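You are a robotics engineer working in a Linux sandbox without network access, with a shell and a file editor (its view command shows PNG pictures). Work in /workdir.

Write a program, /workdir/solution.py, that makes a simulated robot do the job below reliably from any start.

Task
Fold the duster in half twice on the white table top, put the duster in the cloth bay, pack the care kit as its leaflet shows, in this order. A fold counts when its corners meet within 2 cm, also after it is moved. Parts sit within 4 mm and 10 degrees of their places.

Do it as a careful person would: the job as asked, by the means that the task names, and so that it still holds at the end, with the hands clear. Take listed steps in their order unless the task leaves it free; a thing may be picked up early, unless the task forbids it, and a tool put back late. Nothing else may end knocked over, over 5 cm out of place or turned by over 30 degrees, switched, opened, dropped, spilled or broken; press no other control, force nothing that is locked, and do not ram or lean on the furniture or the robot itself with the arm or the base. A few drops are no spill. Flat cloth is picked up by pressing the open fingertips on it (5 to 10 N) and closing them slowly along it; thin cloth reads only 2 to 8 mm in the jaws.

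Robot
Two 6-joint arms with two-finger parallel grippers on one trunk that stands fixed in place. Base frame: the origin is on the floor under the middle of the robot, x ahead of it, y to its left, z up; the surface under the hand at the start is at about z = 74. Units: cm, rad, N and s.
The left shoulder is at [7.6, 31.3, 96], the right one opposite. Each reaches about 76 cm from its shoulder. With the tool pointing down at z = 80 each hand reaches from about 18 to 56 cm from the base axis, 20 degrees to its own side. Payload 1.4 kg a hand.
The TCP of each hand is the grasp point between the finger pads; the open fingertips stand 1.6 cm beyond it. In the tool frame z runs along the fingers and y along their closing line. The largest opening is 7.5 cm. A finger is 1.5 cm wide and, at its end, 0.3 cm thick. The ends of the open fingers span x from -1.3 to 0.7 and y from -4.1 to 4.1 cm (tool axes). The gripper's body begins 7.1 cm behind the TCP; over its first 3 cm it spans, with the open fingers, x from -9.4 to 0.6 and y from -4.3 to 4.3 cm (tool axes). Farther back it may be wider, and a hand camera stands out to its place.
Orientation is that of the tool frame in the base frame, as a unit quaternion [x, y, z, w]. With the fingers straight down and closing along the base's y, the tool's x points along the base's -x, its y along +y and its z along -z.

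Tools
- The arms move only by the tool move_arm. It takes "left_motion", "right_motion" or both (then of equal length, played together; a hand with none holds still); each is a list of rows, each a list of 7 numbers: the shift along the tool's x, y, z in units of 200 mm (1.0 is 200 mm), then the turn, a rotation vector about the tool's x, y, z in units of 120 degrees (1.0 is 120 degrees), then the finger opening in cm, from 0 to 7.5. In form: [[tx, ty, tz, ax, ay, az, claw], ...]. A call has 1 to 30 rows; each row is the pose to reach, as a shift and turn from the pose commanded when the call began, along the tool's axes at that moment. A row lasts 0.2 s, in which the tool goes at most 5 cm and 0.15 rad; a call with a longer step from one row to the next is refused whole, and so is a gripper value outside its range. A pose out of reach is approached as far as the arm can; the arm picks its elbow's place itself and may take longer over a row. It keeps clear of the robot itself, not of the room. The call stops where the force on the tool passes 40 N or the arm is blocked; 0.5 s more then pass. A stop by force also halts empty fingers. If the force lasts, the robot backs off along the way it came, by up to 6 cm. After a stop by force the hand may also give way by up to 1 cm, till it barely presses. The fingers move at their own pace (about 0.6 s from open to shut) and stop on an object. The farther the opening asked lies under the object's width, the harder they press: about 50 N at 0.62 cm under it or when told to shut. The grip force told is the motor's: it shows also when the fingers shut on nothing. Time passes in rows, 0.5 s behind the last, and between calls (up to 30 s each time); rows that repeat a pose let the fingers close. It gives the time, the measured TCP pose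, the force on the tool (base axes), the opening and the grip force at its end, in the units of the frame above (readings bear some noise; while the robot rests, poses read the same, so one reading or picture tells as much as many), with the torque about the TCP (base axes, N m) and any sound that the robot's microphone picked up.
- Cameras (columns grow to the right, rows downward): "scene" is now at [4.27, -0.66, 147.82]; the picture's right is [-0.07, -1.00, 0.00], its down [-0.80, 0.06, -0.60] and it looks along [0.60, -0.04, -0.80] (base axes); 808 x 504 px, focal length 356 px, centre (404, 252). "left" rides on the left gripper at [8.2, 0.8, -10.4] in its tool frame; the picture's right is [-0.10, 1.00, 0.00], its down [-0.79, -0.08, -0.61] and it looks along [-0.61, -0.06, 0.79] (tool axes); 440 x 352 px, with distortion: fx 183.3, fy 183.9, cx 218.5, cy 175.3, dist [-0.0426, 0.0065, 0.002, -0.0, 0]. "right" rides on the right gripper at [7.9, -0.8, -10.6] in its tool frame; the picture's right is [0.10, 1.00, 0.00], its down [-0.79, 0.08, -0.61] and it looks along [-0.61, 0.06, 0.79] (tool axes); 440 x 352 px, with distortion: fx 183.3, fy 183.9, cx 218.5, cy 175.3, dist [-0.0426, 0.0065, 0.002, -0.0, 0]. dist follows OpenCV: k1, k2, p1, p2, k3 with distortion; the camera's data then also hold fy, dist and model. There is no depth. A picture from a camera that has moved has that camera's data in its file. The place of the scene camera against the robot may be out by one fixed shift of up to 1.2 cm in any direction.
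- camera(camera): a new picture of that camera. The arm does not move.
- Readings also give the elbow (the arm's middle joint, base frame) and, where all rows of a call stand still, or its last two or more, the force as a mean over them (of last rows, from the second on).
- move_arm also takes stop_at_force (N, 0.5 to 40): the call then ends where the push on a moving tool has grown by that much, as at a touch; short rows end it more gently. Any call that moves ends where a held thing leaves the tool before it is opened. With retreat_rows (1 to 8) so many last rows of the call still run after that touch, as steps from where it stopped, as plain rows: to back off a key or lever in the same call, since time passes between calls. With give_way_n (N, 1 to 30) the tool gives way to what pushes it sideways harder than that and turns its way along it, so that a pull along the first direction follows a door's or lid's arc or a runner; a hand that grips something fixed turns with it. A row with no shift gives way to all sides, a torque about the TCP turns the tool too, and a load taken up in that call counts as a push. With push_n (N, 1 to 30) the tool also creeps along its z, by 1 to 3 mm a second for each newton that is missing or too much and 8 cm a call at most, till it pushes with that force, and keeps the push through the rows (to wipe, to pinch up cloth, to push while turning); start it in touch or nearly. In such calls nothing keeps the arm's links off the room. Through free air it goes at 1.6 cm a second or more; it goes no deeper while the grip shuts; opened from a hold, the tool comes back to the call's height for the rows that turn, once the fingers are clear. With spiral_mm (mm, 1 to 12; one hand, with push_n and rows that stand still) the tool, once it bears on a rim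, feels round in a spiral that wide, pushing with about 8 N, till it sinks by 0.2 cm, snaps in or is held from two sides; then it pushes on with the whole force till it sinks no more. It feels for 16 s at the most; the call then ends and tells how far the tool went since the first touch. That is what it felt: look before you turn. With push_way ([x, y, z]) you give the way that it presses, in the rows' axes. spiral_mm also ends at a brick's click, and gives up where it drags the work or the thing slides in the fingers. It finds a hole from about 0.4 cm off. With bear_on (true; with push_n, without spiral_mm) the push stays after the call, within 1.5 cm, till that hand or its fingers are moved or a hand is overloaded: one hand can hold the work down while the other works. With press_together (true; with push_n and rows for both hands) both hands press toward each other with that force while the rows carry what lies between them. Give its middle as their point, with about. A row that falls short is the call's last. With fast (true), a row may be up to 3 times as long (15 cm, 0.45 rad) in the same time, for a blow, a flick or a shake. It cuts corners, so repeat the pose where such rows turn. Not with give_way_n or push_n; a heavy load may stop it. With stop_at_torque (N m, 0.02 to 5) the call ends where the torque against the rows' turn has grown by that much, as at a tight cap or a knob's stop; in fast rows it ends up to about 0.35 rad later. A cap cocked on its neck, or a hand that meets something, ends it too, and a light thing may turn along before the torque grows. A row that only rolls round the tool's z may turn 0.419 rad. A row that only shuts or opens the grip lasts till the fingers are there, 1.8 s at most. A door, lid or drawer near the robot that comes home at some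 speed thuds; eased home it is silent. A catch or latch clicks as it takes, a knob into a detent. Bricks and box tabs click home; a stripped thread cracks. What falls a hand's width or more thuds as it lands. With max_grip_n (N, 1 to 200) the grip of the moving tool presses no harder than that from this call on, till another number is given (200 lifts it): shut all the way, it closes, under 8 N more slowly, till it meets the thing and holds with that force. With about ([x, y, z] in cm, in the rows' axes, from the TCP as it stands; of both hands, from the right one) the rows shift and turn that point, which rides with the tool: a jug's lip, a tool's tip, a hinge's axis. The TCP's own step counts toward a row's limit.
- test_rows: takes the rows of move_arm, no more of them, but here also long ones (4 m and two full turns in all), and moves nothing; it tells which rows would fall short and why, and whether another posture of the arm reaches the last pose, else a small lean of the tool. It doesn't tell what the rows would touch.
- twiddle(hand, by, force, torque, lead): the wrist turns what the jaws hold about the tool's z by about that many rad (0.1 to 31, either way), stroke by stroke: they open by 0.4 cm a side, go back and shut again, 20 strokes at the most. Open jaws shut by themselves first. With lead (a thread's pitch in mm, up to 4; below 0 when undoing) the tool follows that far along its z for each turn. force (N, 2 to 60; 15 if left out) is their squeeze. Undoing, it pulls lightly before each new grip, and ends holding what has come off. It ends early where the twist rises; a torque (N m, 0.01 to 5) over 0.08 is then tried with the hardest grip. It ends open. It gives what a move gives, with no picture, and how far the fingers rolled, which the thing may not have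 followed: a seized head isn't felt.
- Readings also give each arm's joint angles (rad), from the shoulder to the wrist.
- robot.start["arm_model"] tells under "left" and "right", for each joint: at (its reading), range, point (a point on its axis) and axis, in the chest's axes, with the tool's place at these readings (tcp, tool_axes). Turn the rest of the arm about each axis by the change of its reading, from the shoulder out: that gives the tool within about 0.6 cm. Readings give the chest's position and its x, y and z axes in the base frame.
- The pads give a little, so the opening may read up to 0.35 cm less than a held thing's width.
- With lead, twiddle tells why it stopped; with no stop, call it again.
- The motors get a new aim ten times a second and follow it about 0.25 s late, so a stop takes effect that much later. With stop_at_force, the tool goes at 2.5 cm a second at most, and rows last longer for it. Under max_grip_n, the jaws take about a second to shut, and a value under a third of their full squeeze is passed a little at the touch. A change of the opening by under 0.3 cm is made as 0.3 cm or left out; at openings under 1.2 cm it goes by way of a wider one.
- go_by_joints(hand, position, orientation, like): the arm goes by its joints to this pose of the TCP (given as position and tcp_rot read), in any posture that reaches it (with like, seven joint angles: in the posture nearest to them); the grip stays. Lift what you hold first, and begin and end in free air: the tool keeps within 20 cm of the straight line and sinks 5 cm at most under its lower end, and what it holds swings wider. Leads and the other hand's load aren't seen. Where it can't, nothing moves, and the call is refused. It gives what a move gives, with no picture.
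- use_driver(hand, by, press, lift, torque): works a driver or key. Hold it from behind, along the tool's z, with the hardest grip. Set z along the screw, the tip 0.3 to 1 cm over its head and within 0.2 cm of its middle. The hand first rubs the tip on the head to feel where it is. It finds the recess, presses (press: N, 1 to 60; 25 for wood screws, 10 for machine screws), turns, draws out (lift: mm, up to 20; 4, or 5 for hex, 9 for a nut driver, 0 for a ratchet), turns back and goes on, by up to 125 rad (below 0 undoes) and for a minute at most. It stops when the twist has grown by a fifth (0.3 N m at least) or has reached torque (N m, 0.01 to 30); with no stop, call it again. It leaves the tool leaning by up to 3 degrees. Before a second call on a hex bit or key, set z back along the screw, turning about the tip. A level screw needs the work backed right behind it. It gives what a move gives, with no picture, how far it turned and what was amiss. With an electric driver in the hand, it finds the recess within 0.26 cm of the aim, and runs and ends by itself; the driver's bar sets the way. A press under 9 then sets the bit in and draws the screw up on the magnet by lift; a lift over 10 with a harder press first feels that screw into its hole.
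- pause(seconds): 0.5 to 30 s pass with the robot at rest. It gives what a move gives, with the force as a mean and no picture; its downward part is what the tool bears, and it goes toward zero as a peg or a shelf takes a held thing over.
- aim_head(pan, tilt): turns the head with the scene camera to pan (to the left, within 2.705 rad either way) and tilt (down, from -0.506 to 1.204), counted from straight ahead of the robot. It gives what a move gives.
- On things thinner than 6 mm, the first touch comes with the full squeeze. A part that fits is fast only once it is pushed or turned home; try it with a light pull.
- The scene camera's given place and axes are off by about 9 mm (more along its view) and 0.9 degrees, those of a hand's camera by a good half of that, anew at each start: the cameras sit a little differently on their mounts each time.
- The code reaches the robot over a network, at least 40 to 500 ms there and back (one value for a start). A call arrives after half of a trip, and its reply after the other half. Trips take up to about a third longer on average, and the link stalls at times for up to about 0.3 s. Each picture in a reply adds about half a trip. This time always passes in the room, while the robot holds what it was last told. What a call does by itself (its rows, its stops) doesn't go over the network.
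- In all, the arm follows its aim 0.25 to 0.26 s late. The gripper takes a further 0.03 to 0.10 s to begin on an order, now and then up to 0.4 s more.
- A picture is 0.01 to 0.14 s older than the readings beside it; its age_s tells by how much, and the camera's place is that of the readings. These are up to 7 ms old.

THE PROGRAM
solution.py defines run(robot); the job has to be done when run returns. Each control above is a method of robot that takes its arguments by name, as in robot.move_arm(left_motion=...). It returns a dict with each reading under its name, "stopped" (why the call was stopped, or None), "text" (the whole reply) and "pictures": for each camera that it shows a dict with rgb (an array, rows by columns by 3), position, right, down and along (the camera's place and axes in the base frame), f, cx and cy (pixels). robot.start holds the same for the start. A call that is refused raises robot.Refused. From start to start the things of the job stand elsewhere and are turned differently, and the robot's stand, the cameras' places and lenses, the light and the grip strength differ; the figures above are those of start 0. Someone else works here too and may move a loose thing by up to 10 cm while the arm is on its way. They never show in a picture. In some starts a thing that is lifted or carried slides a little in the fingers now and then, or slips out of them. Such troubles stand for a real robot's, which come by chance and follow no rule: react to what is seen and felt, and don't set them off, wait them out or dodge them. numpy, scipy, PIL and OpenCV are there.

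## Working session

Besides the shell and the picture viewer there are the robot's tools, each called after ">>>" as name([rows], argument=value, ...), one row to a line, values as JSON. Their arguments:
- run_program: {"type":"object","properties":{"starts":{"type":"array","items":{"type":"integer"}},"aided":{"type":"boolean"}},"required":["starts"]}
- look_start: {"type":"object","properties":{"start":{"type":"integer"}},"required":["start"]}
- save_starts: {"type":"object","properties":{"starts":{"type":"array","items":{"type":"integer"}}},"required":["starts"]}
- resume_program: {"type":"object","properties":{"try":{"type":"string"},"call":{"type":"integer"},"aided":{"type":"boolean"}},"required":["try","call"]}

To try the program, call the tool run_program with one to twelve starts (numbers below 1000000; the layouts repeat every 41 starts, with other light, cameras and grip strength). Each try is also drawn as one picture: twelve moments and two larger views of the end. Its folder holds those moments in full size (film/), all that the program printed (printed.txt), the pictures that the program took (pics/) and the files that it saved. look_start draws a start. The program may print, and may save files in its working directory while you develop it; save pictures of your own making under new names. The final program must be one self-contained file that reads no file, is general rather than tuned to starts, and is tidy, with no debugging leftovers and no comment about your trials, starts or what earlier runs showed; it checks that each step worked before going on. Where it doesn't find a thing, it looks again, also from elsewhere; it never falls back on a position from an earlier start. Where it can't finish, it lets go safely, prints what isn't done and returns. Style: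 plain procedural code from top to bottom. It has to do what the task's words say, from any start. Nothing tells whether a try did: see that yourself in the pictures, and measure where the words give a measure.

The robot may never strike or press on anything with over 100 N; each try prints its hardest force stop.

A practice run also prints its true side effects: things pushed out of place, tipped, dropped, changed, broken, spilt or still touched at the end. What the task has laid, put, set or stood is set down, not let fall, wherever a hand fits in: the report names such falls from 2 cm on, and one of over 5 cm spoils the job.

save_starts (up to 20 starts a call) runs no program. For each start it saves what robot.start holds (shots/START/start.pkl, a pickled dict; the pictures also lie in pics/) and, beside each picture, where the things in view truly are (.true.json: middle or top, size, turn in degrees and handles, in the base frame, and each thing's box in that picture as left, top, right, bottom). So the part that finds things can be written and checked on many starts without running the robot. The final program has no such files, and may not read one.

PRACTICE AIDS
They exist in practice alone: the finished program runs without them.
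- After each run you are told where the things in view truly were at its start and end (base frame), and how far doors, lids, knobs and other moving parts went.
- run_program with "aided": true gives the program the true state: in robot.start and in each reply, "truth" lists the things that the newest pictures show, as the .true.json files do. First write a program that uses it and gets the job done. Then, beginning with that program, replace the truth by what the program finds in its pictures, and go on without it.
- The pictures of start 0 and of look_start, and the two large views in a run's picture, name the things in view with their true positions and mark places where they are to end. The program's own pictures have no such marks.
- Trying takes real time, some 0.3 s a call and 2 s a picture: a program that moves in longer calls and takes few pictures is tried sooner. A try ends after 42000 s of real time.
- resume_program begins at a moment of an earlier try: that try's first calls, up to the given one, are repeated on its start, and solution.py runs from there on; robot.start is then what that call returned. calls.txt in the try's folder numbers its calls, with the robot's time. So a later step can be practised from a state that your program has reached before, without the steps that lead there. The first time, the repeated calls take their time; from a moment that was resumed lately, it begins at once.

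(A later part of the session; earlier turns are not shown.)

```bash
cd /workdir; sed -n 330,650p dev/d_parts.py; cat dev/dbg2.py dev/e9.py dev/sum.sh; cat dev/show.py
```

```text
    load = placed(PARTS[name]["edges"][0][::4], held)
    for _ in range(2):
        if go_over(hand, chain(goal, inverse(held)), load) and holds(plan):
            return True
        if not holds(plan):
            break
    S["lost at"] = S["pose"][hand][0]
    return False


def stand(plan, held):
    """Carries the part to its goal on the table and sets it down."""
    hand, name, goal = plan["hand"], plan["name"], plan["goal"]
    if not carry(plan, held, raised(goal, 2.0)):
        return False
    held = in_hand(plan, look(hand), held)
    travel({hand: [chain(raised(goal, height), inverse(held)) for height in (1.0, 0.4, 0.0, -0.3)]}, step=1.0)
    st(hand, "stood")  # DEV
    S["parts"][name] = (at(chain(S["pose"][hand], held)[0], goal[0][2]), goal[1])
    let_go_of(plan)
    return True


def shift_part(hand, name, wanted, allowed):
    """Stands the part elsewhere, first moving a part that is in the way. Tells whether there was a way to try."""
    pitches = (-45, -30, -15, 0, 10, 20, 30, 40, 48, 55, 60)
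    goals = standing_places(name, hand, wanted, allowed)
    plan = plan_move(hand, name, goals, pitches)
    if plan is None:
        for other in [other for other in S["parts"] if other != name and other not in S["packed"]]:
            if plan is None and plan_move(hand, name, goals, pitches, (other,)):
                spot = S["parts"][name][0][:2]
                goals = standing_places(other, hand, S["table"] + [-15, 45],
                                        lambda spots: np.linalg.norm(spots - spot, axis=1) > 22)
                plan = plan_move(hand, other, goals, pitches)
    if plan is None:
        return False
    if hand == "left" and S["aim"]["right"][0][1] > -25 or hand == "right" and S["aim"]["left"][0][1] < 45:
        park("left" if hand == "right" else "right")
    print("shift", hand, plan["name"], "pitch %.0f cost %.2f" % (np.degrees(plan["pitch"]), plan["cost"]), plan["start"][0], plan["goal"][0])  # DEV
    held = take(plan)
    if held is None or not stand(plan, held):
        put_back(plan, held) if held is not None and holds(plan) else locate(plan["name"])
    return True


# ---------------------------------------------------------------- packing

POCKET_PITCHES = (0, 5, 10, 15, 20, -8, -15)
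LAST_BIT = 1.05


def pocket_pose(name):
    x, y = ROUND_POCKETS[name][:2] if name in ROUND_POCKETS else (FRONT_ROW_X, S["stick pockets"].get(name, 0.0))
    seat = np.array([x, y, FLOOR_Z + PARTS[name]["size"][2] / 2])
    return chain(S["caddy"], (seat, rot([0, 0, math.pi / 2])))


def pocket_goals(name):
    """The part's poses in its pocket; for want of room it may be let go to slide down the last bit by itself."""
    return [(0.5 * short, raised(pose, short)) for pose in variants(name, pocket_pose(name))
            for short in ((0.0, LAST_BIT) if name in STICKS else (0.0,))]


def pockets_in_reach(shift):
    """Whether, with the caddy shifted so, the right hand could set each part in next to the earlier ones."""
    actual = {key: S[key] for key in ("caddy", "parts")}
    S.update(caddy=(S["caddy"][0] + at(shift, 0), S["caddy"][1]), parts={})
    for name in PARTS:
        grasps = (grasp_of(name, pitch, crosswise) for pitch in np.radians(POCKET_PITCHES)
                  for crosswise in ((0, 1) if name == "cork" else (0,)))
        if not any(easiest("right", pocket_goals(name), grasp, width + 0.8, obstacles()) for grasp, width in grasps):
            print("pocket out of reach", name, shift)  # DEV
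            break
        S["parts"][name] = pocket_pose(name)
    all_in = len(S["parts"]) == len(PARTS)
    S.update(actual)
    return all_in


def locate_caddy():
    """Finds the caddy anew; the packed parts have gone along with it."""
    park("right")
    views = [look("scene")]
    score, pose = find_caddy(views)
    if score < SEEN or norm(pose[0] - S["caddy"][0]) > 0.5:
        spot = (S["caddy"] if score < SEEN else pose)[0]
        score, pose = find_caddy(views + overviews(spot, "right"))
        if score < SEEN:
            raise Failed("the caddy is not to be found")
        S["caddy"] = pose
        S["parts"].update({name: pocket_pose(name) for name in S["packed"]})
    print("caddy", score, pose[0], np.degrees(rotvec(pose[1])[2]), S["truth"].get("care kit caddy"))  # DEV


def push_caddy(wall, towards, yaw, pitch, distance):
    """Pushes on a point of the caddy's wall with both open fingertips; wall, towards and yaw are in its frame."""
    R, way = S["caddy"][1] @ tool(yaw, pitch), S["caddy"][1] @ at(heading(towards), 0)
    fingers = finger_points(OPEN, 1)[:16] @ R.T
    touch = placed(at(wall, 1.4), S["caddy"]) - way * (fingers @ way).max() - UP * fingers[:, 2].min()
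    S["grip"]["right"] = OPEN
    if go_over("right", (touch - 1.2 * way + UP * 4, R)):
        straight("right", touch - 1.2 * way, step=1.5)
        straight("right", touch + way * distance, step=0.6)
        behind = float((S["aim"]["right"][0] - S["pose"]["right"][0]) @ way)
        straight("right", touch + way * (distance + min(behind + 0.2, 2.2)), step=0.4, rest=1)
        st("right", "pushed")  # DEV
        straight("right", S["pose"]["right"][0] - 1.3 * way, step=1.0)
    locate_caddy()


def slide_caddy_sideways(y):
    for _ in range(3):
        by = y - S["caddy"][0][1]
        if abs(by) > 1.2:
            side = math.copysign(1, by)
            push_caddy((0, -side * CADDY_HALF[1]), side * math.pi / 2, -math.pi / 2, 0.0 if by > 0 else 0.6, abs(by))


def bring_pockets_in_reach():
    """Where the front pockets lie too close to the robot, pushes the empty caddy a little way off."""
    shifts = [(0, 0), (1.5, 0), (3, 0)] + [(3, -aside) for aside in (2.5, 5, 7.5, 10, 12.5)]
    ahead, aside = next((shift for shift in shifts if pockets_in_reach(np.array(shift) - [0.7, 0])), shifts[-1])
    print("shift caddy", ahead, aside)  # DEV
    slide_caddy_sideways(S["caddy"][0][1] + aside)
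    if ahead:
        push_caddy((BAY_X + BAY_HALF, 0), 0.0, 0.0, 0.6, ahead)


def read_labels(views):
    """Which stick belongs in which pocket, from the colours of the labels in front of the pockets."""
    spots = placed(np.array([[LABEL_X, y, FOAM_Z] for y in STICK_POCKETS_Y]), S["caddy"])
    votes = np.zeros((4, 4))
    for view in views:
        pixels = project(view, spots)
        votes += [sample(likeness(view, stick), pixels) * sample(view["free"], pixels, 0) for stick in STICKS]
    print("labels", votes)  # DEV
    return {STICKS[i]: STICK_POCKETS_Y[j] for i, j in zip(*linear_sum_assignment(-votes))}


def leaving_out(view, clouds):
    """The same picture without what these clouds of points cover."""
    covered = np.zeros_like(view["free"])
    for points in clouds:
        cv2.fillPoly(covered, [cv2.convexHull(np.int32(np.clip(project(view, points), -2e3, 2e3) + 0.5))], 1)
    return dict(view, free=view["free"] * (1 - cv2.dilate(covered, np.ones((7, 7), np.uint8))))


def above_foam(name):
    return upper_part(PARTS[name], FOAM_Z - FLOOR_Z - PARTS[name]["size"][2] / 2 - 0.1)


def packed_clouds():
    return [placed(above_foam(name)["edges"][0], S["parts"][name]) for name in S["packed"]]


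def caddy_from(view):
    """The caddy's pose as this close picture shows it, or None if it is no longer there."""
    pose = fit_pose(CADDY, [view], S["caddy"], [0.5, 0.5, 0.2, 0.004, 0.004, 0.015], (7, 4, 2, 1.5))
    score = support(CADDY, [view], pose[0][None], pose[1], shaded=True)[0]
    print("caddy_from %.2f" % score)  # DEV
    return pose if score > 0.2 else None


def height_in_pocket(name, view):
    """How far above its seat the picture shows the part in its pocket, or None if it is not there."""
    view = leaving_out(view, [cloud for cloud in packed_clouds()
                              if norm(cloud.mean(0) - view["pose"][0]) < norm(pocket_pose(name)[0] - view["pose"][0]) - 2])
    p, R = chain(caddy_from(leaving_out(view, packed_clouds())) or S["caddy"], chain(inverse(S["caddy"]), pocket_pose(name)))
    heights = np.arange(-0.3, 3.0, 0.15)
    scores = np.max([support(above_foam(name), [view], p + [x, y, 0] + heights[:, None] * UP, R, shaded=True)
                     for x, y in grid((-0.1, -0.1), (0.1, 0.1), 0.1)], 0) - 0.05 * np.maximum(heights - 0.3, 0)
    print("in pocket", name, "%.2f at %.2f" % (scores.max(), heights[scores.argmax()]), "low %.2f" % scores[:6].max())  # DEV
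    keep(view, name + "_in", shapes=[(above_foam(name), (p + heights[scores.argmax()] * UP, R))])  # DEV
    return heights[scores.argmax()] if scores.max() > 0.15 else None


# The way of a part's lowest corner into the pocket's corner: two shifts, the height over the foam, the share of tilt.
ENTRY = [(-0.25, -0.25, 0.4, 1), (-0.25, -0.25, 0.0, 1), (-0.25, -0.25, -0.3, 1), (-0.25, -0.25, -0.5, 1),
         (0.0, -0.25, -0.55, 1), (0.3, -0.25, -0.55, 1), (0.6, -0.2, -0.55, 1), (0.45, 0.1, -0.6, 1),
         (0.35, 0.4, -0.6, 1), (0.3, 0.65, -0.65, 1), (0.3, 0.45, -0.8, 0.9), (0.3, 0.3, -1.0, 0.7),
         (0.2, 0.2, -1.2, 0.45), (0.1, 0.1, -1.4, 0.2), (0, 0, -1.6, 0), (0, 0, -1.6, 0)]


def entry_way(name, goal, lean):
    """The part's poses on the way into the pocket: tilted towards lean, its low corner is guided by the walls."""
    size = PARTS[name]["size"]
    corner = at(lean * size[:2] * (0.35 if PARTS[name]["round"] else 0.5), -size[2] / 2)
    tilt = np.cross(UP, at(lean * np.maximum(0.28 / size[:2], 0.05), 0))
    return [chain(goal, (corner + at(lean * [a, b], FOAM_Z - FLOOR_Z + height) - rot(tilt * share) @ corner,
                         rot(tilt * share))) for a, b, height, share in ENTRY]


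def leans_for(plan, held, goal):
    """The sides towards which the hand has room to tilt the part, the best first."""
    hand, things, ranked = plan["hand"], obstacles((plan["name"],)), []
    for lean in np.array([(1, 1), (-1, -1), (1, -1), (-1, 1)]):
        way = [chain(pose, inverse(held)) for pose in entry_way(plan["name"], goal, lean)[::3]]
        room = min(clearance(placed(hand_points(plan["width"]), pose), things) for pose in way)
        if room > 0.2 and min(margin(hand, *pose) for pose in way) > 0.02 and accepted(hand, way[:4]):
            ranked.append((-min(room, 1.0), len(ranked), lean))
    print("leans", ranked)  # DEV
    return [lean for _, _, lean in sorted(ranked)] or [np.zeros(2)]


def line_up(plan, held, seat, lean):
    """Brings the part to the start of its way in by the hand's camera. Gives the tool's way and the part's hold."""
    hand, name = plan["hand"], plan["name"]
    for _ in range(4):
        view = look(hand)
        held = in_hand(plan, view, held)
        caddy = caddy_from(leaving_out(view, packed_clouds() + [placed(PARTS[name]["edges"][0], chain(view["tool"], held))]))
        if caddy is None:
            return None, held
        way = [chain(pose, inverse(held)) for pose in entry_way(name, chain(caddy, seat), lean)]
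        off = np.append(way[0][0] - view["tool"][0], rotvec(way[0][1] @ view["tool"][1].T))
        keep(view, name + "_servo", shapes=[(CADDY, caddy), (PARTS[name], chain(view["tool"], held))], k=2)  # DEV
        T = S["truth"]  # DEV
        if TN[name] in T and "care kit caddy" in T:  # DEV
            print("servo", name, off[:3], np.degrees(off[3:]), "caddy", caddy[0] - S["caddy"][0], "err", np.array(T[TN[name]]["centre"]) - T["care kit caddy"]["centre"] + [0, 0, 1.7] - chain(view["tool"], held)[0] + caddy[0], T["care kit caddy"]["centre"])  # DEV
        if norm(off[:3] * [1, 1, 0.5]) < 0.18 and norm(off[3:]) < 0.025:
            break
        straight(hand, *nudged(S["aim"][hand], off))
    return way, held


def insert(plan, held):
    """Carries the part over its pocket and sets it in. Tells whether it is in; if not, it may still be held."""
    hand, name, depth = plan["hand"], plan["name"], FOAM_Z - FLOOR_Z
    goal = (pocket_pose(name)[0], plan["goal"][1])
    seat, rest = chain(inverse(S["caddy"]), goal), LAST_BIT - (plan["goal"][0] - goal[0])[2]
    if not carry(plan, held, raised(goal, depth + 1.6)):
        return False
    for lean in (leans_for(plan, held, goal) * 6)[:6]:
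        way, held = line_up(plan, held, seat, lean)
        if way is None:
            break
        lag = 0.5 * (S["aim"][hand][0] - S["pose"][hand][0])
        play(rows_through([{hand: (p + lag, R, 0.0)} for p, R in way[1:]]))
        above = S["pose"][hand][0][2] - way[-1][0][2]
        st(hand, "entered %s %.2f" % (lean, above))  # DEV
        if holds(plan) and above < 0.7:
            if rest > 0.5:
                straight(hand, *raised(S["aim"][hand], -rest - 0.45), step=0.5, rest=1)
                st(hand, "home %.2f" % (S["pose"][hand][0][2] - way[-1][0][2] + rest))  # DEV
            let_go_of(plan, 0.9)
            return True
        if not holds(plan):
            S["lost at"] = S["pose"][hand][0]
            break
        straight(hand, *raised(way[-1], 3.2))
    return False


def put_back(plan, held):
    """Stands a part that could not be brought to its goal on free table."""
    hand, name = plan["hand"], plan["name"]
    goals = standing_places(name, hand, S["pose"][hand][0][:2], lambda spots: spots[:, 1] > S["caddy"][0][1])
    choice = easiest(hand, goals, plan["grasp"], plan["width"] + 0.8, obstacles((name,)))
    if choice is None or not stand(dict(plan, goal=choice[1]), held):
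        if holds(plan):
            raise Failed(f"there is no way to set the part '{name}' down")
        locate(name)


def pack(name):
    """Gets the part into its pocket; the left hand first passes it over where the right one cannot reach it."""
    relay = np.array([max(30.0, S["table"][0] - 27), -8.0])
    for _ in range(10):
        park("left")
        if S["aim"]["right"][0][1] > S["caddy"][0][1] + 12:
            park("right")
        check_parts()
        plan = plan_move("right", name, pocket_goals(name), POCKET_PITCHES)
        if plan is None:
            hands = ("left", "right") if S["parts"][name][0][1] > 3 else ("right", "left")
            if not any(shift_part(hand, name, relay - [0, 8 * (hand == "right")],
                                  lambda spots: spots[:, 1] > S["caddy"][0][1]) for hand in hands):
                locate(name)
            continue
        print("insert", name, "pitch %.0f cost %.2f" % (np.degrees(plan["pitch"]), plan["cost"]), plan["start"][0], np.degrees(angle_of(-chain(plan["goal"], plan["grasp"])[1][:, 0])).round(), plan["goal"][0][2] - pocket_pose(name)[0][2])  # DEV
        held = take(plan)
        if held is not None and insert(plan, held):
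            height = height_in_pocket(name, look("right"))
            S["parts"][name] = raised(pocket_pose(name), height or 0.0)
            if height is not None and height < 0.7:
                S["parts"][name] = pocket_pose(name)
                S["packed"].append(name)
                return
            if height is None:
                locate(name)
        elif held is not None and holds(plan):
            put_back(plan, held)
            locate_caddy()
        else:
            locate(name)
    raise Failed(f"the part '{name}' is not in its pocket")


def survey_things(views):
    """Finds the caddy, the table and the parts in the survey's pictures."""
    views = [studied(view) for view in views]
    score, S["caddy"] = find_caddy([view for view in views if view["name"] != "left"])
    if score < SEEN:
        raise Failed("the caddy is not to be found")
    S.update(table=find_table(views[0]), parts={}, packed=[], shown={}, duster=None)
    S["stick pockets"] = read_labels([view for view in views if view["name"] == "right"])
    print("caddy", score, S["caddy"][0], "table", S["table"], S["stick pockets"])  # DEV
    for name in PARTS:
        score, pose = search_part(name, [view for view in views if view["name"] != "right"], stands=True)
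        if score > SEEN:
            S["parts"][name] = pose
        if score < 0.45:
            locate(name)


import pickle, builtins
_LOGF=open('log.txt','w')
def print(*a):
    builtins.print('%6.1f'%S.get('last',{}).get('time',0),*a,file=_LOGF); _LOGF.flush()
np.set_printoptions(suppress=True,precision=2,linewidth=200)
d=math.radians
_N=[0]
TN={'pot':'touch up pot','tin':'green beeswax tin','bottle':'worktop oil bottle','cork':'cork block',**{c:c+' filler stick' for c in ("black", "brown", "yellow", "white")}}
def tr():
    t=S.get('truth',{}).get('duster')
    return t and (t['own_corners'],t['lies_open'],t['top_z'])
def keep(cam,tag,pts=(),shapes=(),k=1):
    _N[0]+=1
    im=cv2.resize(cam['rgb'][:,:,::-1],None,fx=k,fy=k,interpolation=cv2.INTER_CUBIC).copy()
    for p in pts:
        u=(project(cam,p)+.5)*k-.5; cv2.drawMarker(im,(int(round(u[0])),int(round(u[1]))),(255,0,0),cv2.MARKER_CROSS,9,1)
    for sh,pose in shapes:
        _,px,_,ok=edges_seen(sh,cam,pose[0][None],pose[1])
        for u in (px[ok]+.5)*k-.5: cv2.circle(im,(int(round(u[0])),int(round(u[1]))),0,(255,255,0),-1)
    cv2.imwrite(f's{_N[0]:03d}_{tag}.png',im if cam['name']=='scene' else im[::-1,::-1])
def snap(name='scene',tag=''):
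    c=picture(name); keep(c,name+tag); print('snap',_N[0],name,tag,tr()); return c
def st(h,tag=''):
    l=S['last']; print(tag,h,'p',S['pose'][h][0],'aim',S['aim'][h][0],'F',l[h+'_ft_force'],'T',l[h+'_wrist_torque'],'gap',l[h+'_finger_gap'],l[h+'_gripper_force'],l['stopped'])
def top(tag='',cam=None,pts=(),k=7,c=None):
    cam=cam or picture('scene'); _N[0]+=1
    c=c if c is not None else S['zone']['middle']
    x1,y1=c[0]+25,c[1]+25
    X,Y=np.meshgrid(x1-np.arange(50*k)/k,y1-np.arange(50*k)/k,indexing='ij')
    im=sample(cam['rgb'],project(cam,np.stack([X,Y,0*X+74.2],-1)))[:,:,::-1].copy()
    t=S['truth'].get('duster')
    if t:
        for i,q in enumerate(t['own_corners']): cv2.putText(im,str(i),(int((y1-q[1])*k)-4,int((x1-q[0])*k)+4),0,0.5,(255,0,0),1)
    for q in pts: cv2.drawMarker(im,(int((y1-q[1])*k),int((x1-q[0])*k)),(0,160,0),cv2.MARKER_CROSS,9,1)
    cv2.imwrite(f's{_N[0]:03d}_{tag}.png',im)
    print('top',_N[0],tag,tr())
    return cam
def dist():
    if not tr(): return
    C=np.array(tr()[0]); print('   dist',[round(norm(C[i]-C[j]),1) for i,j in((0,1),(1,2),(2,3),(3,0),(0,2),(1,3))])
def dump(tag):
    pickle.dump({k:v for k,v in S.items() if k not in('robot','last')},open(f'state_{tag}.pkl','wb'))

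def cloth_mask(view):
    a, b, light = np.moveaxis(cv2.GaussianBlur(view["tones"], (0, 0), 0.7), -1, 0)
    return np.uint8((a > 0.27) & (a < 0.7) & (b > 0.55)) * view["free"]

def run(robot):
    begin(robot)
    views = calibrate()
    print('calibrated')
    survey_things(views)
    park('left', 'right')
    v = look('scene')
    c = max(cv2.findContours(cloth_mask(v), cv2.RETR_EXTERNAL, cv2.CHAIN_APPROX_NONE)[0], key=cv2.contourArea)
    P = on_plane(v, c[:, 0], 75)[:, :2]
    (x, y), (w, h), a = cv2.minAreaRect(P.astype(np.float32))
    S['duster'] = ((np.array([x, y, 75.5]), rot([0, 0, d(a)])), np.array([w / 2, h / 2, 2.0]), False)
    print(S['duster'])
    dump('survey')
    try:
        y0 = S['caddy'][0][1]
        bring_pockets_in_reach()
        for name in PARTS:
            pack(name)
            print('packed', name)
        slide_caddy_sideways(y0)
    except Failed as e:
        print('FAILED', e)
    park('left', 'right')
    snap()
#!/bin/bash
for d in /workdir/runs/$1_start*; do echo == $(basename $d); grep -E "${2:-shift caddy| caddy 0|PLAY|search [a-z]+ [13578] |FAILED|moved|leans \[\]|entered.*\] (0\.[789]|[1-9])}" $d/log.txt | sed -E "s/\{'name.*//; s/np.float64//g; s/array//g; s/; the commanded.*//" | cut -c1-${3:-200}; tail -n 3 $d/printed.txt 2>/dev/null; done
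import sys,glob,cv2,numpy as np,os
run=sys.argv[1]; 
if not os.path.isdir(run): run=sorted(glob.glob(f'/workdir/runs/*_start{run}*'))[-1]
fs=sorted(glob.glob(run+'/s[0-9]*.png')+glob.glob(run+'/s[0-9]*.jpg'))
if len(sys.argv)>2 and sys.argv[2]!='all':
    sel=[]
    for a in sys.argv[2].split(','):
        sel+=range(int(a.split('-')[0]),int(a.split('-')[-1])+1)
    fs=[f for f in fs if int(os.path.basename(f)[1:4]) in sel]
H=int(sys.argv[3]) if len(sys.argv)>3 else 352
rows=[];cur=[];W=1760
for f in fs:
    im=cv2.imread(f); im=cv2.resize(im,(im.shape[1]*H//im.shape[0],H),interpolation=cv2.INTER_AREA if H<im.shape[0] else cv2.INTER_CUBIC)
    cv2.putText(im,os.path.basename(f)[1:-4],(4,16),0,0.55,(0,0,255),2)
    if sum(c.shape[1] for c in cur)+im.shape[1]>W and cur: rows.append(cur);cur=[]
    cur.append(im)
rows.append(cur)
rows=[np.hstack(r) for r in rows]; W=max(r.shape[1] for r in rows)
cv2.imwrite('/tmp/m.png',np.vstack([np.pad(r,((0,0),(0,W-r.shape[1]),(0,0))) for r in rows])); print(run,len(fs))
```

```bash
cd /workdir; cat dev/cl2.py
```

```text
# ---------------------------------------------------------------- the duster

def cloth_mask(rgb):
    r, g, b = np.moveaxis(cv2.GaussianBlur(rgb, (0, 0), 0.7).astype(np.float32) + 2, -1, 0)
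    mask = ((r > 1.3 * g) & (r < 2.4 * g) & (r > 2.5 * b) & (r > 35)).astype(np.uint8)
    return cv2.morphologyEx(mask, cv2.MORPH_CLOSE, np.ones((3, 3), np.uint8))


def cloth_outline(cam, z, near, radius):
    """The outline, on the level z, of the largest orange patch that comes within radius of near."""
    best, most = None, 12.0
    for contour in cv2.findContours(cloth_mask(cam["rgb"]), cv2.RETR_EXTERNAL, cv2.CHAIN_APPROX_NONE)[0]:
        if len(contour) < 30:
            continue
        points = on_plane(cam, contour[:, 0], z)[:, :2]
        apart = np.linalg.norm(points - near, axis=1)
        points = points[apart < 55]
        if apart.min() < radius and len(points) > 20:
            area = cv2.contourArea(points.astype(np.float32))
            if area > most:
                best, most = points, area
    return best


def middle_of(outline):
    m = cv2.moments(outline.astype(np.float32))
    return np.array([m["m10"], m["m01"]]) / m["m00"]


def see_cloth(tag=""):
    cam = picture("scene")
    outline = cloth_outline(cam, TABLE_Z + 0.2, S["zone"]["middle"], 25)
    top(tag, cam)  # DEV
    if outline is None:
        raise Failed("the duster is not to be seen")
    return outline


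def farthest(points, direction):
    reach = points @ direction
    return points[reach > reach.max() - 0.15].mean(0)


def tip_pose(hand, tip, yaw=None, pitch=0.0, headroom=0.0):
    """The pose that has the fingertips at tip, leaning no more than the reach needs."""
    tip = np.asarray(tip, float)
    yaw = bearing(hand, tip) if yaw is None else yaw
    for lean in np.arange(pitch, 1.55, 0.03):
        R = tool(yaw, lean)
        if min(margin(hand, tip - R @ TIP + UP * up, R) for up in (0, headroom)) > 0.1:
            break
    return tip - R @ TIP, R


def tip_of(hand):
    p, R = S["pose"][hand]
    return p + R @ TIP


def press_down(hand, openings, force):
    """Presses the fingertips straight down on what lies under them while the fingers move."""
    p, R = S["aim"][hand]
    rows = [{hand: (p - UP * 0.04 * (k + 1), R, opening)} for k, opening in enumerate(openings)]
    return play(rows, push_n=force, push_way=[float(v) for v in R.T @ -UP])


def let_up(hand, height):
    """Lifts the hand after pressing and takes the pose reached as the commanded one."""
    straight(hand, S["aim"][hand][0] + UP * height)
    S["aim"][hand] = S["pose"][hand]


def find_corner(hand, guess, out, yaw=None, width=3.0, feel=True):
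    """Finds a corner of the duster with the hand's camera and feels the table's height there."""
    place = guess + S["shift"][hand]
    z = S["floor"][hand]
    p, R = tip_pose(hand, at(place, z), yaw, headroom=6)
    S["grip"][hand] = width
    here = S["aim"][hand]
    high = max(here[0][2], z + 12)
    travel({hand: [(at(here[0], high), here[1]), (p + UP * 10, R), (p + UP * 6, R)]})
    for look in range(2 if feel else 1):
        cam = picture(hand)
        outline = cloth_outline(cam, z + 0.2, place, 7)
        if outline is None:
            return None
        place = farthest(outline[np.linalg.norm(outline - place, axis=1) < 7], out)
        print("corner", hand, look, place, "z", z, "guess", guess)  # DEV
        if look == 0 and feel:
            straight(hand, at(place + 3.0 * out, z + 2) - R @ TIP, R)
            press_down(hand, [width] * 10, 3)
            z = tip_of(hand)[2] - 0.1
            st(hand, "felt")  # DEV
            let_up(hand, 4)
            straight(hand, at(place, z + 4) - R @ TIP, R)
    keep(cam, hand + "_corner", [at(place, z + 0.2)])  # DEV
    S["shift"][hand] = 0.5 * (S["shift"][hand] + place - guess)
    S["floor"][hand] = z
    return at(place, z), R


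def pinch(hand, tip, R, width=3.0, force=6):
    S["grip"][hand] = width
    play(rows_through([{hand: (tip + UP * up - R @ TIP, R, width)} for up in (4, 2, 0.6)], 3.0))
    closing = [float(v) for v in np.arange(width - 0.4, 0.5, -0.4)]
    if not press_down(hand, [width] * 5 + closing + [0.0] * 4, force):
        press_down(hand, [0.0] * 4, force)
    st(hand, "pinch")  # DEV
    print("   asked", tip, "got", tip_of(hand))  # DEV
    let_up(hand, 3.5)
    st(hand, "up")  # DEV
    return gap(hand) > 0.07


def take_corner(hand, guess, out, yaw=None, inset=1.4):
    found = find_corner(hand, guess, out, yaw)
    for deeper in (0.0, 1.0, 2.0):
        if found is not None and pinch(hand, found[0] - at(out, 0) * (inset + deeper), found[1]):
            return True
    return False


def let_go(*hands):
    play([{hand: (S["aim"][hand][0] + UP * 0.05 * k, S["aim"][hand][1], opening) for hand in hands}
          for k, opening in enumerate([0.6, 1.2, 1.8, 2.4, 2.4], 1)])
    travel({hand: [(S["aim"][hand][0] + UP * 7, S["aim"][hand][1])] for hand in hands}, step=2.5)


def both_poses(x, y, z, span, pitch=0.0):
    return {hand: tip_pose(hand, [x, y + SIDE[hand] * span / 2, S["floor"][hand] + z], -0.4 * SIDE[hand], pitch)
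            for hand in SIDE}


def both_through(stations, step=3.0):
    poses = [both_poses(*station) for station in stations]
    return travel({hand: [pose[hand] for pose in poses] for hand in SIDE}, step=step)


def stretch(x, y, z, span):
    """Draws the hands apart till the cloth between them is taut; gives their distance then."""
    both_through([(x, y, z, span)])
    while span < 44:
        span += 2.5
        both_through([(x, y, z, span)])
        apart = norm(tip_of("left") - tip_of("right"))
        print("stretch", span, round(apart, 2), gap("left"), gap("right"))  # DEV
        if span - apart > 1.5:
            break
    return apart
```

```bash
cd /workdir; ls runs | tail -20; cat runs/024_start3/log.txt | grep -nE "insert|servo|in hand|entered|home|in pocket|leans|caddy_from" | sed -E "s/np.float64//g; s/array//g" | cut -c1-210 | sed -n 1,400p | grep -n -A45 "insert brown" | head -70
```

```text
016_start3
016_start7
017_start7
018_start7
019_start0
019_start22
020_start0
020_start18
020_start22
020_start3
021_start7
022_start25
022_start3
022_start6
022_start7
023_start18
024_start10
024_start25
024_start3
024_start6
104:174: 417.6 insert brown pitch 5 cost 0.54 [ 27.21 -13.34  77.  ] -90.0 0.0
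105-178: 430.8 in hand 0.77 [-0.29 -0.    2.58] [0. 0. 0.] [0. 0. 0.]
106-179: 438.1 leans [(-1.0, 0, ([1, 1])), (-1.0, 1, ([ 1, -1]))]
107-180: 438.1 in hand 0.61 [-0.29 -0.    2.58] [0. 0. 0.] [0. 0. 0.]
108-181: 438.1 caddy_from 0.74
109-182: 438.1 servo brown [ 0.39 -0.71 -1.55] [ 8.21  8.75 -0.54] caddy [-0.08 -0.18 -0.45] err [-0.06  0.04 -0.56] [38.2, -44.5, 75.7]
110-183: 439.8 in hand 0.37 [-0.29 -0.    2.58] [0. 0. 0.] [0. 0. 0.]
111-184: 439.8 caddy_from 0.57
112-185: 439.8 servo brown [-0.04  0.24  0.13] [ 0.36 -0.02  0.78] caddy [-0.26  0.17 -0.42] err [-0.22  0.22 -0.65] [38.2, -44.5, 75.7]
113-186: 441.0 in hand 0.29 [-0.29 -0.    2.58] [-0.19  0.01 -0.39] [-0.   -0.9   0.03]
114-187: 441.0 caddy_from 0.57
115-188: 441.0 servo brown [-0.11  0.29 -0.29] [ 0.92 -0.06  0.26] caddy [-0.25  0.15 -0.45] err [-0.3   0.37 -1.01] [38.2, -44.5, 75.7]
116-189: 442.1 in hand 0.37 [-0.48  0.01  2.18] [0. 0. 0.] [0. 0. 0.]
117-190: 442.1 caddy_from 0.69
118-191: 442.1 servo brown [-0.19  0.2  -0.12] [ 0.44 -0.05 -0.83] caddy [-0.26 -0.08 -0.32] err [-0.3   0.16 -0.91] [38.2, -44.5, 75.7]
119-192: 446.9 entered [1 1] 2.27 right p [ 23.3  -49.2   82.56] aim [ 23.06 -48.81  80.14] F [-2.3, -0.7, 22.9] T [0.0, 0.18, -0.04] gap 1.81 52.1 None
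120-193: 448.0 in hand 0.19 [-0.48  0.01  2.18] [0. 0. 0.] [0. 0. 0.]
121-194: 448.0 caddy_from 0.77
122-195: 448.0 servo brown [ 0.1  -1.14 -0.49] [ 7.55 -9.46 -0.2 ] caddy [-0.04 -0.23 -0.34] err [-0.07  0.16 -0.92] [38.2, -44.5, 75.7]
123-196: 449.4 in hand 0.51 [-0.48  0.01  2.18] [0. 0. 0.] [0. 0. 0.]
124-197: 449.4 caddy_from 0.77
125-198: 449.4 servo brown [-0.31  0.19 -0.51] [0.96 0.09 1.08] caddy [-0.03 -0.03 -0.16] err [-0.02  0.42 -0.76] [38.2, -44.5, 75.7]
126-199: 450.6 in hand 0.45 [-0.48  0.01  2.18] [ 0.03 -0.   -0.26] [ 0.   -0.25 -0.03]
127-200: 450.6 caddy_from 0.73
128-201: 450.6 servo brown [ 0.01  0.2  -0.38] [ 0.53  0.52 -0.1 ] caddy [ 0.01 -0.09 -0.34] err [ 0.05  0.32 -1.15] [38.2, -44.5, 75.7]
129-202: 451.7 in hand 0.50 [-0.46  0.    1.93] [0. 0. 0.] [0. 0. 0.]
130-203: 451.7 caddy_from 0.78
131-204: 451.7 servo brown [0.02 0.16 0.06] [0.2  0.51 0.21] caddy [0.05 0.02 0.1 ] err [ 0.13  0.37 -0.71] [38.2, -44.5, 75.7]
132-205: 455.7 entered [ 1 -1] 2.09 right p [ 23.81 -49.39  82.52] aim [ 23.56 -49.22  80.17] F [-2.2, 0.2, 21.8] T [-0.14, -0.07, -0.02] gap 1.81 51.7 None
133-206: 456.8 in hand 0.24 [-0.46  0.    1.93] [-0.54 -0.   -0.53] [-0.   -3.83 -0.  ]
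134-207: 456.8 caddy_from 0.81
135-208: 456.8 servo brown [ 0.52 -0.47 -1.46] [11.08  8.   -0.99] caddy [ 0.01 -0.2  -0.26] err [-0.1   0.62 -1.65] [38.2, -44.5, 75.7]
136-209: 458.1 in hand 0.35 [-1.    0.    1.39] [ 0.32  0.   -0.14] [-0.   3.2  0. ]
137-210: 458.1 caddy_from 0.68
138-211: 458.1 servo brown [-0.53  0.59 -1.01] [-1.83  0.67  0.21] caddy [-0.26 -0.04 -0.33] err [-0.33  0.47 -1.75] [38.2, -44.5, 75.7]
139-212: 459.3 in hand 0.42 [-0.68  0.01  1.25] [ 0.44 -0.01  0.15] [ 0.   -0.72 -0.02]
140-213: 459.3 caddy_from 0.60
141-214: 459.3 servo brown [-0.34 -0.08 -1.04] [1.23 1.52 0.88] caddy [-0.18  0.02 -0.58] err [-0.36  0.19 -1.83] [38.2, -44.5, 75.7]
142-215: 460.7 in hand 0.53 [-0.24  0.    1.41] [0. 0. 0.] [0. 0. 0.]
143-216: 460.7 caddy_from 0.73
144-217: 460.7 servo brown [-0.23 -0.04 -0.49] [0.31 0.93 0.39] caddy [-0.05  0.01 -0.17] err [-0.16  0.17 -1.29] [38.2, -44.5, 75.7]
145-218: 465.6 entered [1 1] 2.36 right p [ 23.21 -49.08  82.08] aim [ 22.95 -49.2   78.33] F [-1.7, -1.1, 34.1] T [0.28, 0.41, 0.03] gap 1.81 52.3 None
146-219: 466.6 in hand 0.33 [-0.24  0.    1.41] [-0.13  0.01 -0.05] [  0.   -13.11   0.01]
147-220: 466.6 caddy_from 0.74
148-221: 466.6 servo brown [-0.36 -0.96 -1.13] [20.71 -8.49  0.65] caddy [-0.01 -0.03 -0.36] err [-0.11  0.17 -1.77] [38.2, -44.5, 75.7]
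149-222: 468.2 in hand 0.49 [-0.37  0.01  1.36] [0. 0. 0.] [0. 0. 0.]
--
186:261: 510.5 insert brown pitch 5 cost 0.53 [ 27.2  -25.12  77.  ] -90.0 0.0
187-265: 522.2 in hand 0.77 [-0.28 -0.    2.53] [0. 0. 0.] [0. 0. 0.]
188-266: 528.1 leans [(-1.0, 0, ([1, 1])), (-1.0, 1, ([ 1, -1]))]
189-267: 528.1 in hand 0.71 [-0.28 -0.    2.53] [0. 0. 0.] [0. 0. 0.]
190-268: 528.1 caddy_from 0.73
191-269: 528.1 servo brown [ 0.44 -0.43 -1.53] [ 8.4   8.68 -0.59] caddy [-0.01 -0.12 -0.43] err [ 0.03  0.05 -0.53] [38.2, -44.4, 75.7]
192-270: 529.7 in hand 0.39 [-0.28 -0.    2.53] [0. 0. 0.] [0. 0. 0.]
193-271: 529.7 caddy_from 0.57
194-272: 529.7 servo brown [0.03 0.24 0.28] [0.48 0.06 0.74] caddy [-0.22  0.32 -0.35] err [-0.16  0.31 -0.41] [38.2, -44.4, 75.7]
195-273: 531.0 in hand 0.35 [-0.28 -0.    2.53] [-0.52 -0.   -0.3 ] [-0.    3.08  0.02]
196-274: 531.0 caddy_from 0.73
197-275: 531.0 servo brown [-0.08  0.63 -0.28] [-3.71 -0.71 -0.08] caddy [-0.14  0.15 -0.31] err [-0.14  0.63 -0.68] [38.2, -44.4, 75.7]
198-276: 532.1 in hand 0.27 [-0.8  -0.    2.23] [-0.37 -0.01 -0.13] [-0.   -8.62 -0.01]
199-277: 532.1 caddy_from 0.76
200-278: 532.1 servo brown [-0.02  0.15 -0.01] [ 8.18  0.63 -1.5 ] caddy [-0.1   0.   -0.31] err [-0.17  0.88 -0.84] [38.2, -44.4, 75.7]
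201-279: 537.1 entered [1 1] 2.20 right p [ 23.44 -48.55  82.47] aim [ 23.38 -48.29  80.23] F [-0.8, -0.5, 20.3] T [-0.13, 0.31, 0.02] gap 1.81 52.0 None
202-280: 538.2 in hand 0.25 [-1.16 -0.01  2.09] [-0.46 -0.   -0.28] [-0.   -1.45  0.01]
203-281: 538.2 caddy_from 0.81
204-282: 538.2 servo brown [-0.13 -0.33 -0.73] [ 9.64 -9.26 -0.03] caddy [ 0.01 -0.02 -0.39] err [ 0.07  1.37 -1.16] [38.2, -44.4, 75.7]
205-283: 539.6 in hand 0.42 [-1.62 -0.01  1.81] [0. 0. 0.] [0. 0. 0.]
206-284: 539.6 caddy_from 0.81
207-285: 539.6 servo brown [-0.24  0.33  0.01] [1.06 0.23 0.52] caddy [0.02 0.08 0.05] err [ 0.15  1.57 -0.49] [38.2, -44.4, 75.7]
208-286: 540.8 in hand 0.46 [-1.62 -0.01  1.81] [0. 0. 0.] [0. 0. 0.]
```

```bash
cd /workdir; ls runs/024_start3 | grep brown | head -12; python3 dev/show.py runs/024_start3 $(ls runs/024_start3 | grep brown | head -6 | cut -c2-4 | sed 's/^0*//' | paste -sd,) 460
```

```text
s043_brown_look.png
s044_brown_look.png
s045_brown_look.png
s046_brown_look.png
s047_brown_servo.png
s048_brown_servo.png
s049_brown_servo.png
s050_brown_servo.png
s051_brown_servo.png
s052_brown_servo.png
s053_brown_servo.png
s054_brown_servo.png
runs/024_start3 6
```

View /tmp/m.png

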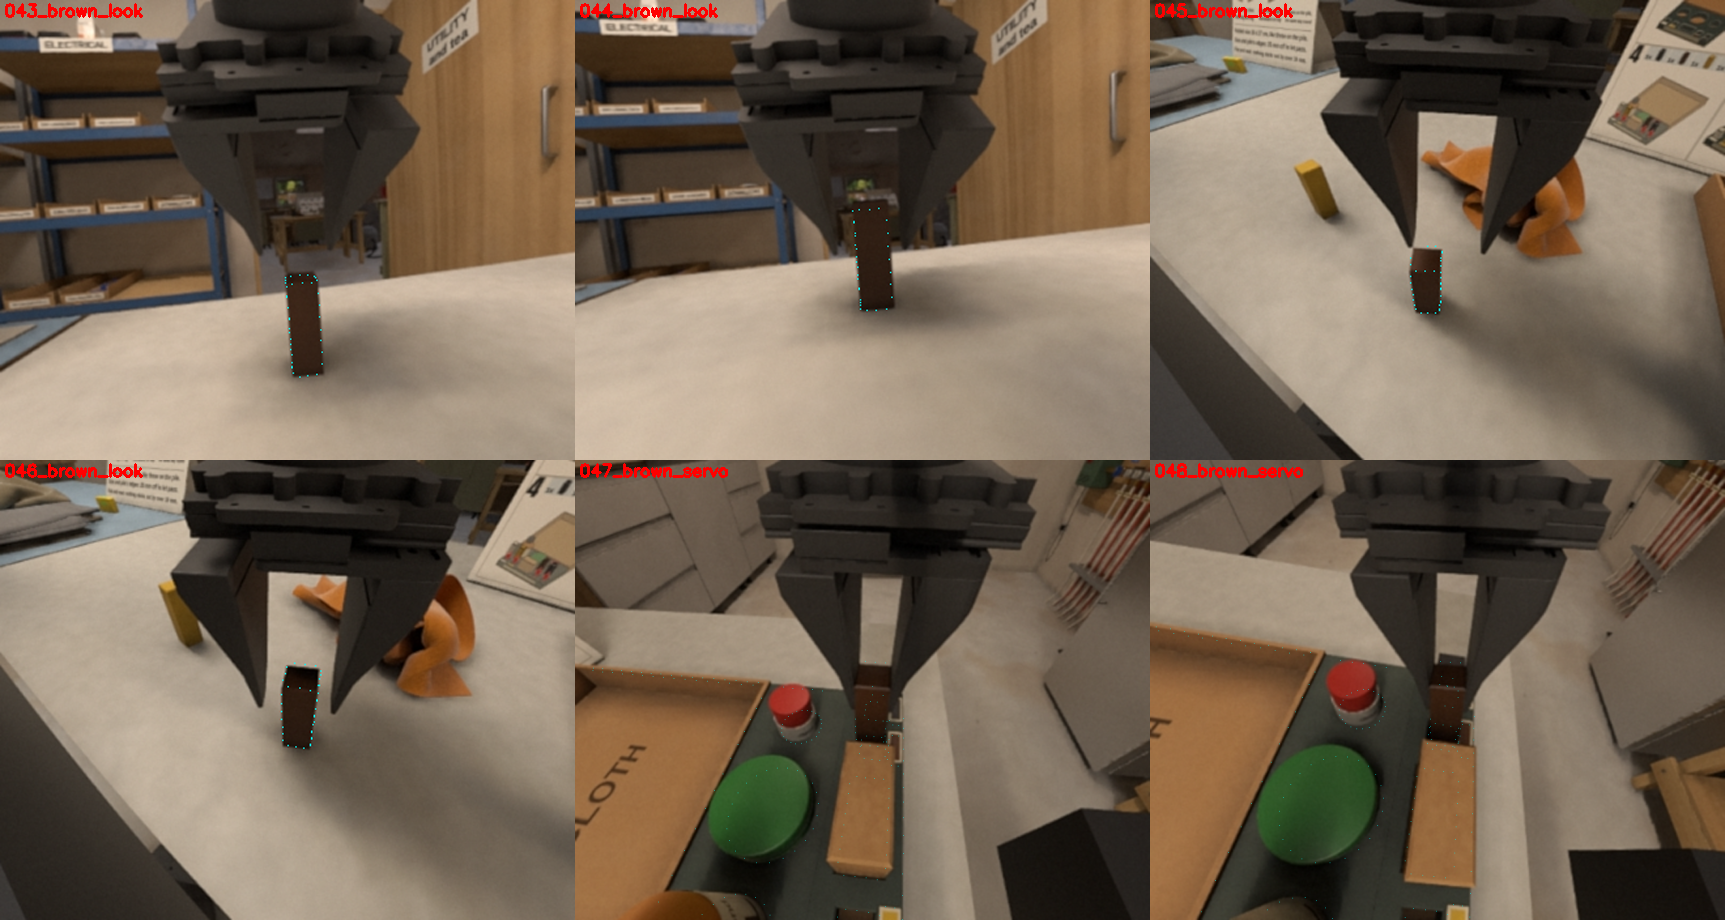

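```bash
cd /workdir; ls runs/024_start3/pics | sed -n '60,70p'; ls runs/024_start3 | grep -v png; cat runs/024_start3/pics/$(ls runs/024_start3/pics | grep json | sed -n 100p); cat dev/p5.py; grep -c servo runs/02[024]_start*/log.txt; for r in 020_start0 020_start18 020_start22 024_start10 024_start25 024_start6; do echo $r; grep servo runs/$r/log.txt | awk '{print}' | sed -E 's/servo ([a-z]+) .* caddy (\[[^]]*\]) err (\[[^]]*\]).*/\1 \2 \3/' | awk 'NR%3==0' | cut -c8-80 | paste - - ; done
```

```text
135_right.png
144_right.json
144_right.png
146_right.json
146_right.png
152_right.json
152_right.png
153_scene.json
153_scene.png
166_left.json
166_left.png
calls.txt
film
log.txt
pics
printed.txt
solution.py
state_survey.pkl
{"position": [3.46, 0.01, 146.95], "right": [0.0003, -1.0, 0.0], "down": [-0.8569, -0.0002, -0.5154], "along": [0.5154, 0.0001, -0.8569], "f": 350.0, "cx": 404.0, "cy": 252.0, "age_s": 0.044}for f in('a_core','b_cal','c_see','d_parts'): exec(open(f+'.py').read())
import pickle,time
np.set_printoptions(suppress=True,precision=2,linewidth=200)
accepted=lambda *a:True
TN={'pot':'touch up pot','tin':'green beeswax tin','bottle':'worktop oil bottle','cork':'cork block',**{c:c+' filler stick' for c in ("black", "brown", "yellow", "white")}}
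import builtins
for s in (3,7,12,18,20,22):
    F,V=pickle.load(open(f'/tmp/views{s}.pkl','rb')); S.update(F); t0=time.time()
    L=[]; print=lambda *a:L.append(a)
    survey_things([v for v in V if v['tag']=='survey']); print=builtins.print
    T=V[0]['truth']; print(s,T['white table top']['top'],S['table'],round(time.time()-t0,1),[(a[1],a[3]) for a in L if a[0]=='search'])
    print('   ',[ (S['parts'][n][0]-T[TN[n]]['centre'])[:2] for n in PARTS if TN[n] in T])
runs/020_start0/log.txt:24
runs/020_start18/log.txt:26
runs/020_start22/log.txt:21
runs/020_start3/log.txt:0
runs/022_start25/log.txt:49
runs/022_start3/log.txt:19
runs/022_start6/log.txt:9
runs/022_start7/log.txt:3
runs/024_start10/log.txt:25
runs/024_start25/log.txt:15
runs/024_start3/log.txt:84
runs/024_start6/log.txt:3
020_start0
tin [-0.04 -0.02  0.07] [-0.07 -0.01  0.02]	bottle [-0.09  0.01  0.06] [-0.14  0.11  0.15]
black [-0.1  -0.28  0.06] [-0.3  -0.21  0.17]	brown [ 0.05 -0.12  0.12] [-0.1   0.26  0.49]
brown [0.08 0.06 0.12] [-0.07  0.37  0.46]	yellow [-0.06 -0.12  0.06] [-0.07 -0.14  0.19]
yellow [-0.   -0.01  0.11] [-0.07 -0.13  0.33]	white [-0.09 -0.07  0.2 ] [-0.07  0.    0.38]
020_start18
tin [-0.01  0.1   0.12] [-0.02  0.01  0.07]	bottle [-0.07  0.09  0.08] [ 0.07 -0.01 -0.17]
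cork [ 0.1   0.03 -0.02] [ 0.02 -0.02 -0.01]	cork [-0.02  0.36 -0.03] [ 0.05  0.16 -0.1 ]
black [-0.15  0.08  0.23] [-0.24 -0.12  0.21]	brown [-0.07  0.45  0.11] [-0.05  0.29  0.08]
yellow [0.1  0.13 0.1 ] [ 0.04 -0.05  0.13]	white [-0.01 -0.27 -0.11] [-0.28 -0.28 -0.02]
020_start22
tin [ 0.06 -0.04 -0.09] [-0.   -0.02  0.01]	bottle [-0.05 -0.   -0.04] [-0.04  0.05 -0.03]
black [-0.04 -0.33 -0.04] [-0.21 -0.22  0.03]	black [-0.07 -0.12 -0.07] [-0.08  0.03 -0.03]
brown [ 0.02  0.18 -0.02] [-0.02  0.2   0.15]	yellow [ 0.2  -0.02 -0.08] [-0.1   0.06 -0.01]
white [ 0.12 -0.03 -0.06] [-0.02 -0.07 -0.08]	
024_start10
pot [-0.14  0.1  -0.17] [0.01 0.11 0.02]	bottle [-0.04 -0.06 -0.17] [ 0.02  0.05 -0.14]
cork [-0.09 -0.17 -0.14] [ 0.01  0.08 -0.06]	black [-0.12  0.13 -0.17] [-0.    0.12 -0.22]
brown [-0.12 -0.28 -0.18] [ 0.05  0.07 -0.1 ]	yellow [ 0.02 -0.1   0.02] [ 0.05 -0.08 -0.26]
yellow [-0.01 -0.18  0.  ] [ 0.11 -0.06 -0.23]	white [ 0.08 -0.07 -0.04] [ 0.12 -0.15 -0.34]
024_start25
tin [-0.01 -0.29 -0.45] [ 0.13 -0.01 -0.45]	tin [-0.06 -0.13 -0.46] [ 0.18 -0.01 -0.12]
cork [-0.09 -0.09 -0.48] [ 0.11  0.07 -0.18]	black [ 0.03 -0.46 -0.38] [ 0.15 -0.21 -0.07]
black [-0.07 -0.42 -0.39] [ 0.03 -0.1  -0.22]	
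024_start6
pot [-0.13  0.05 -0.15] [ 0.18  0.04 -0.18]	
```

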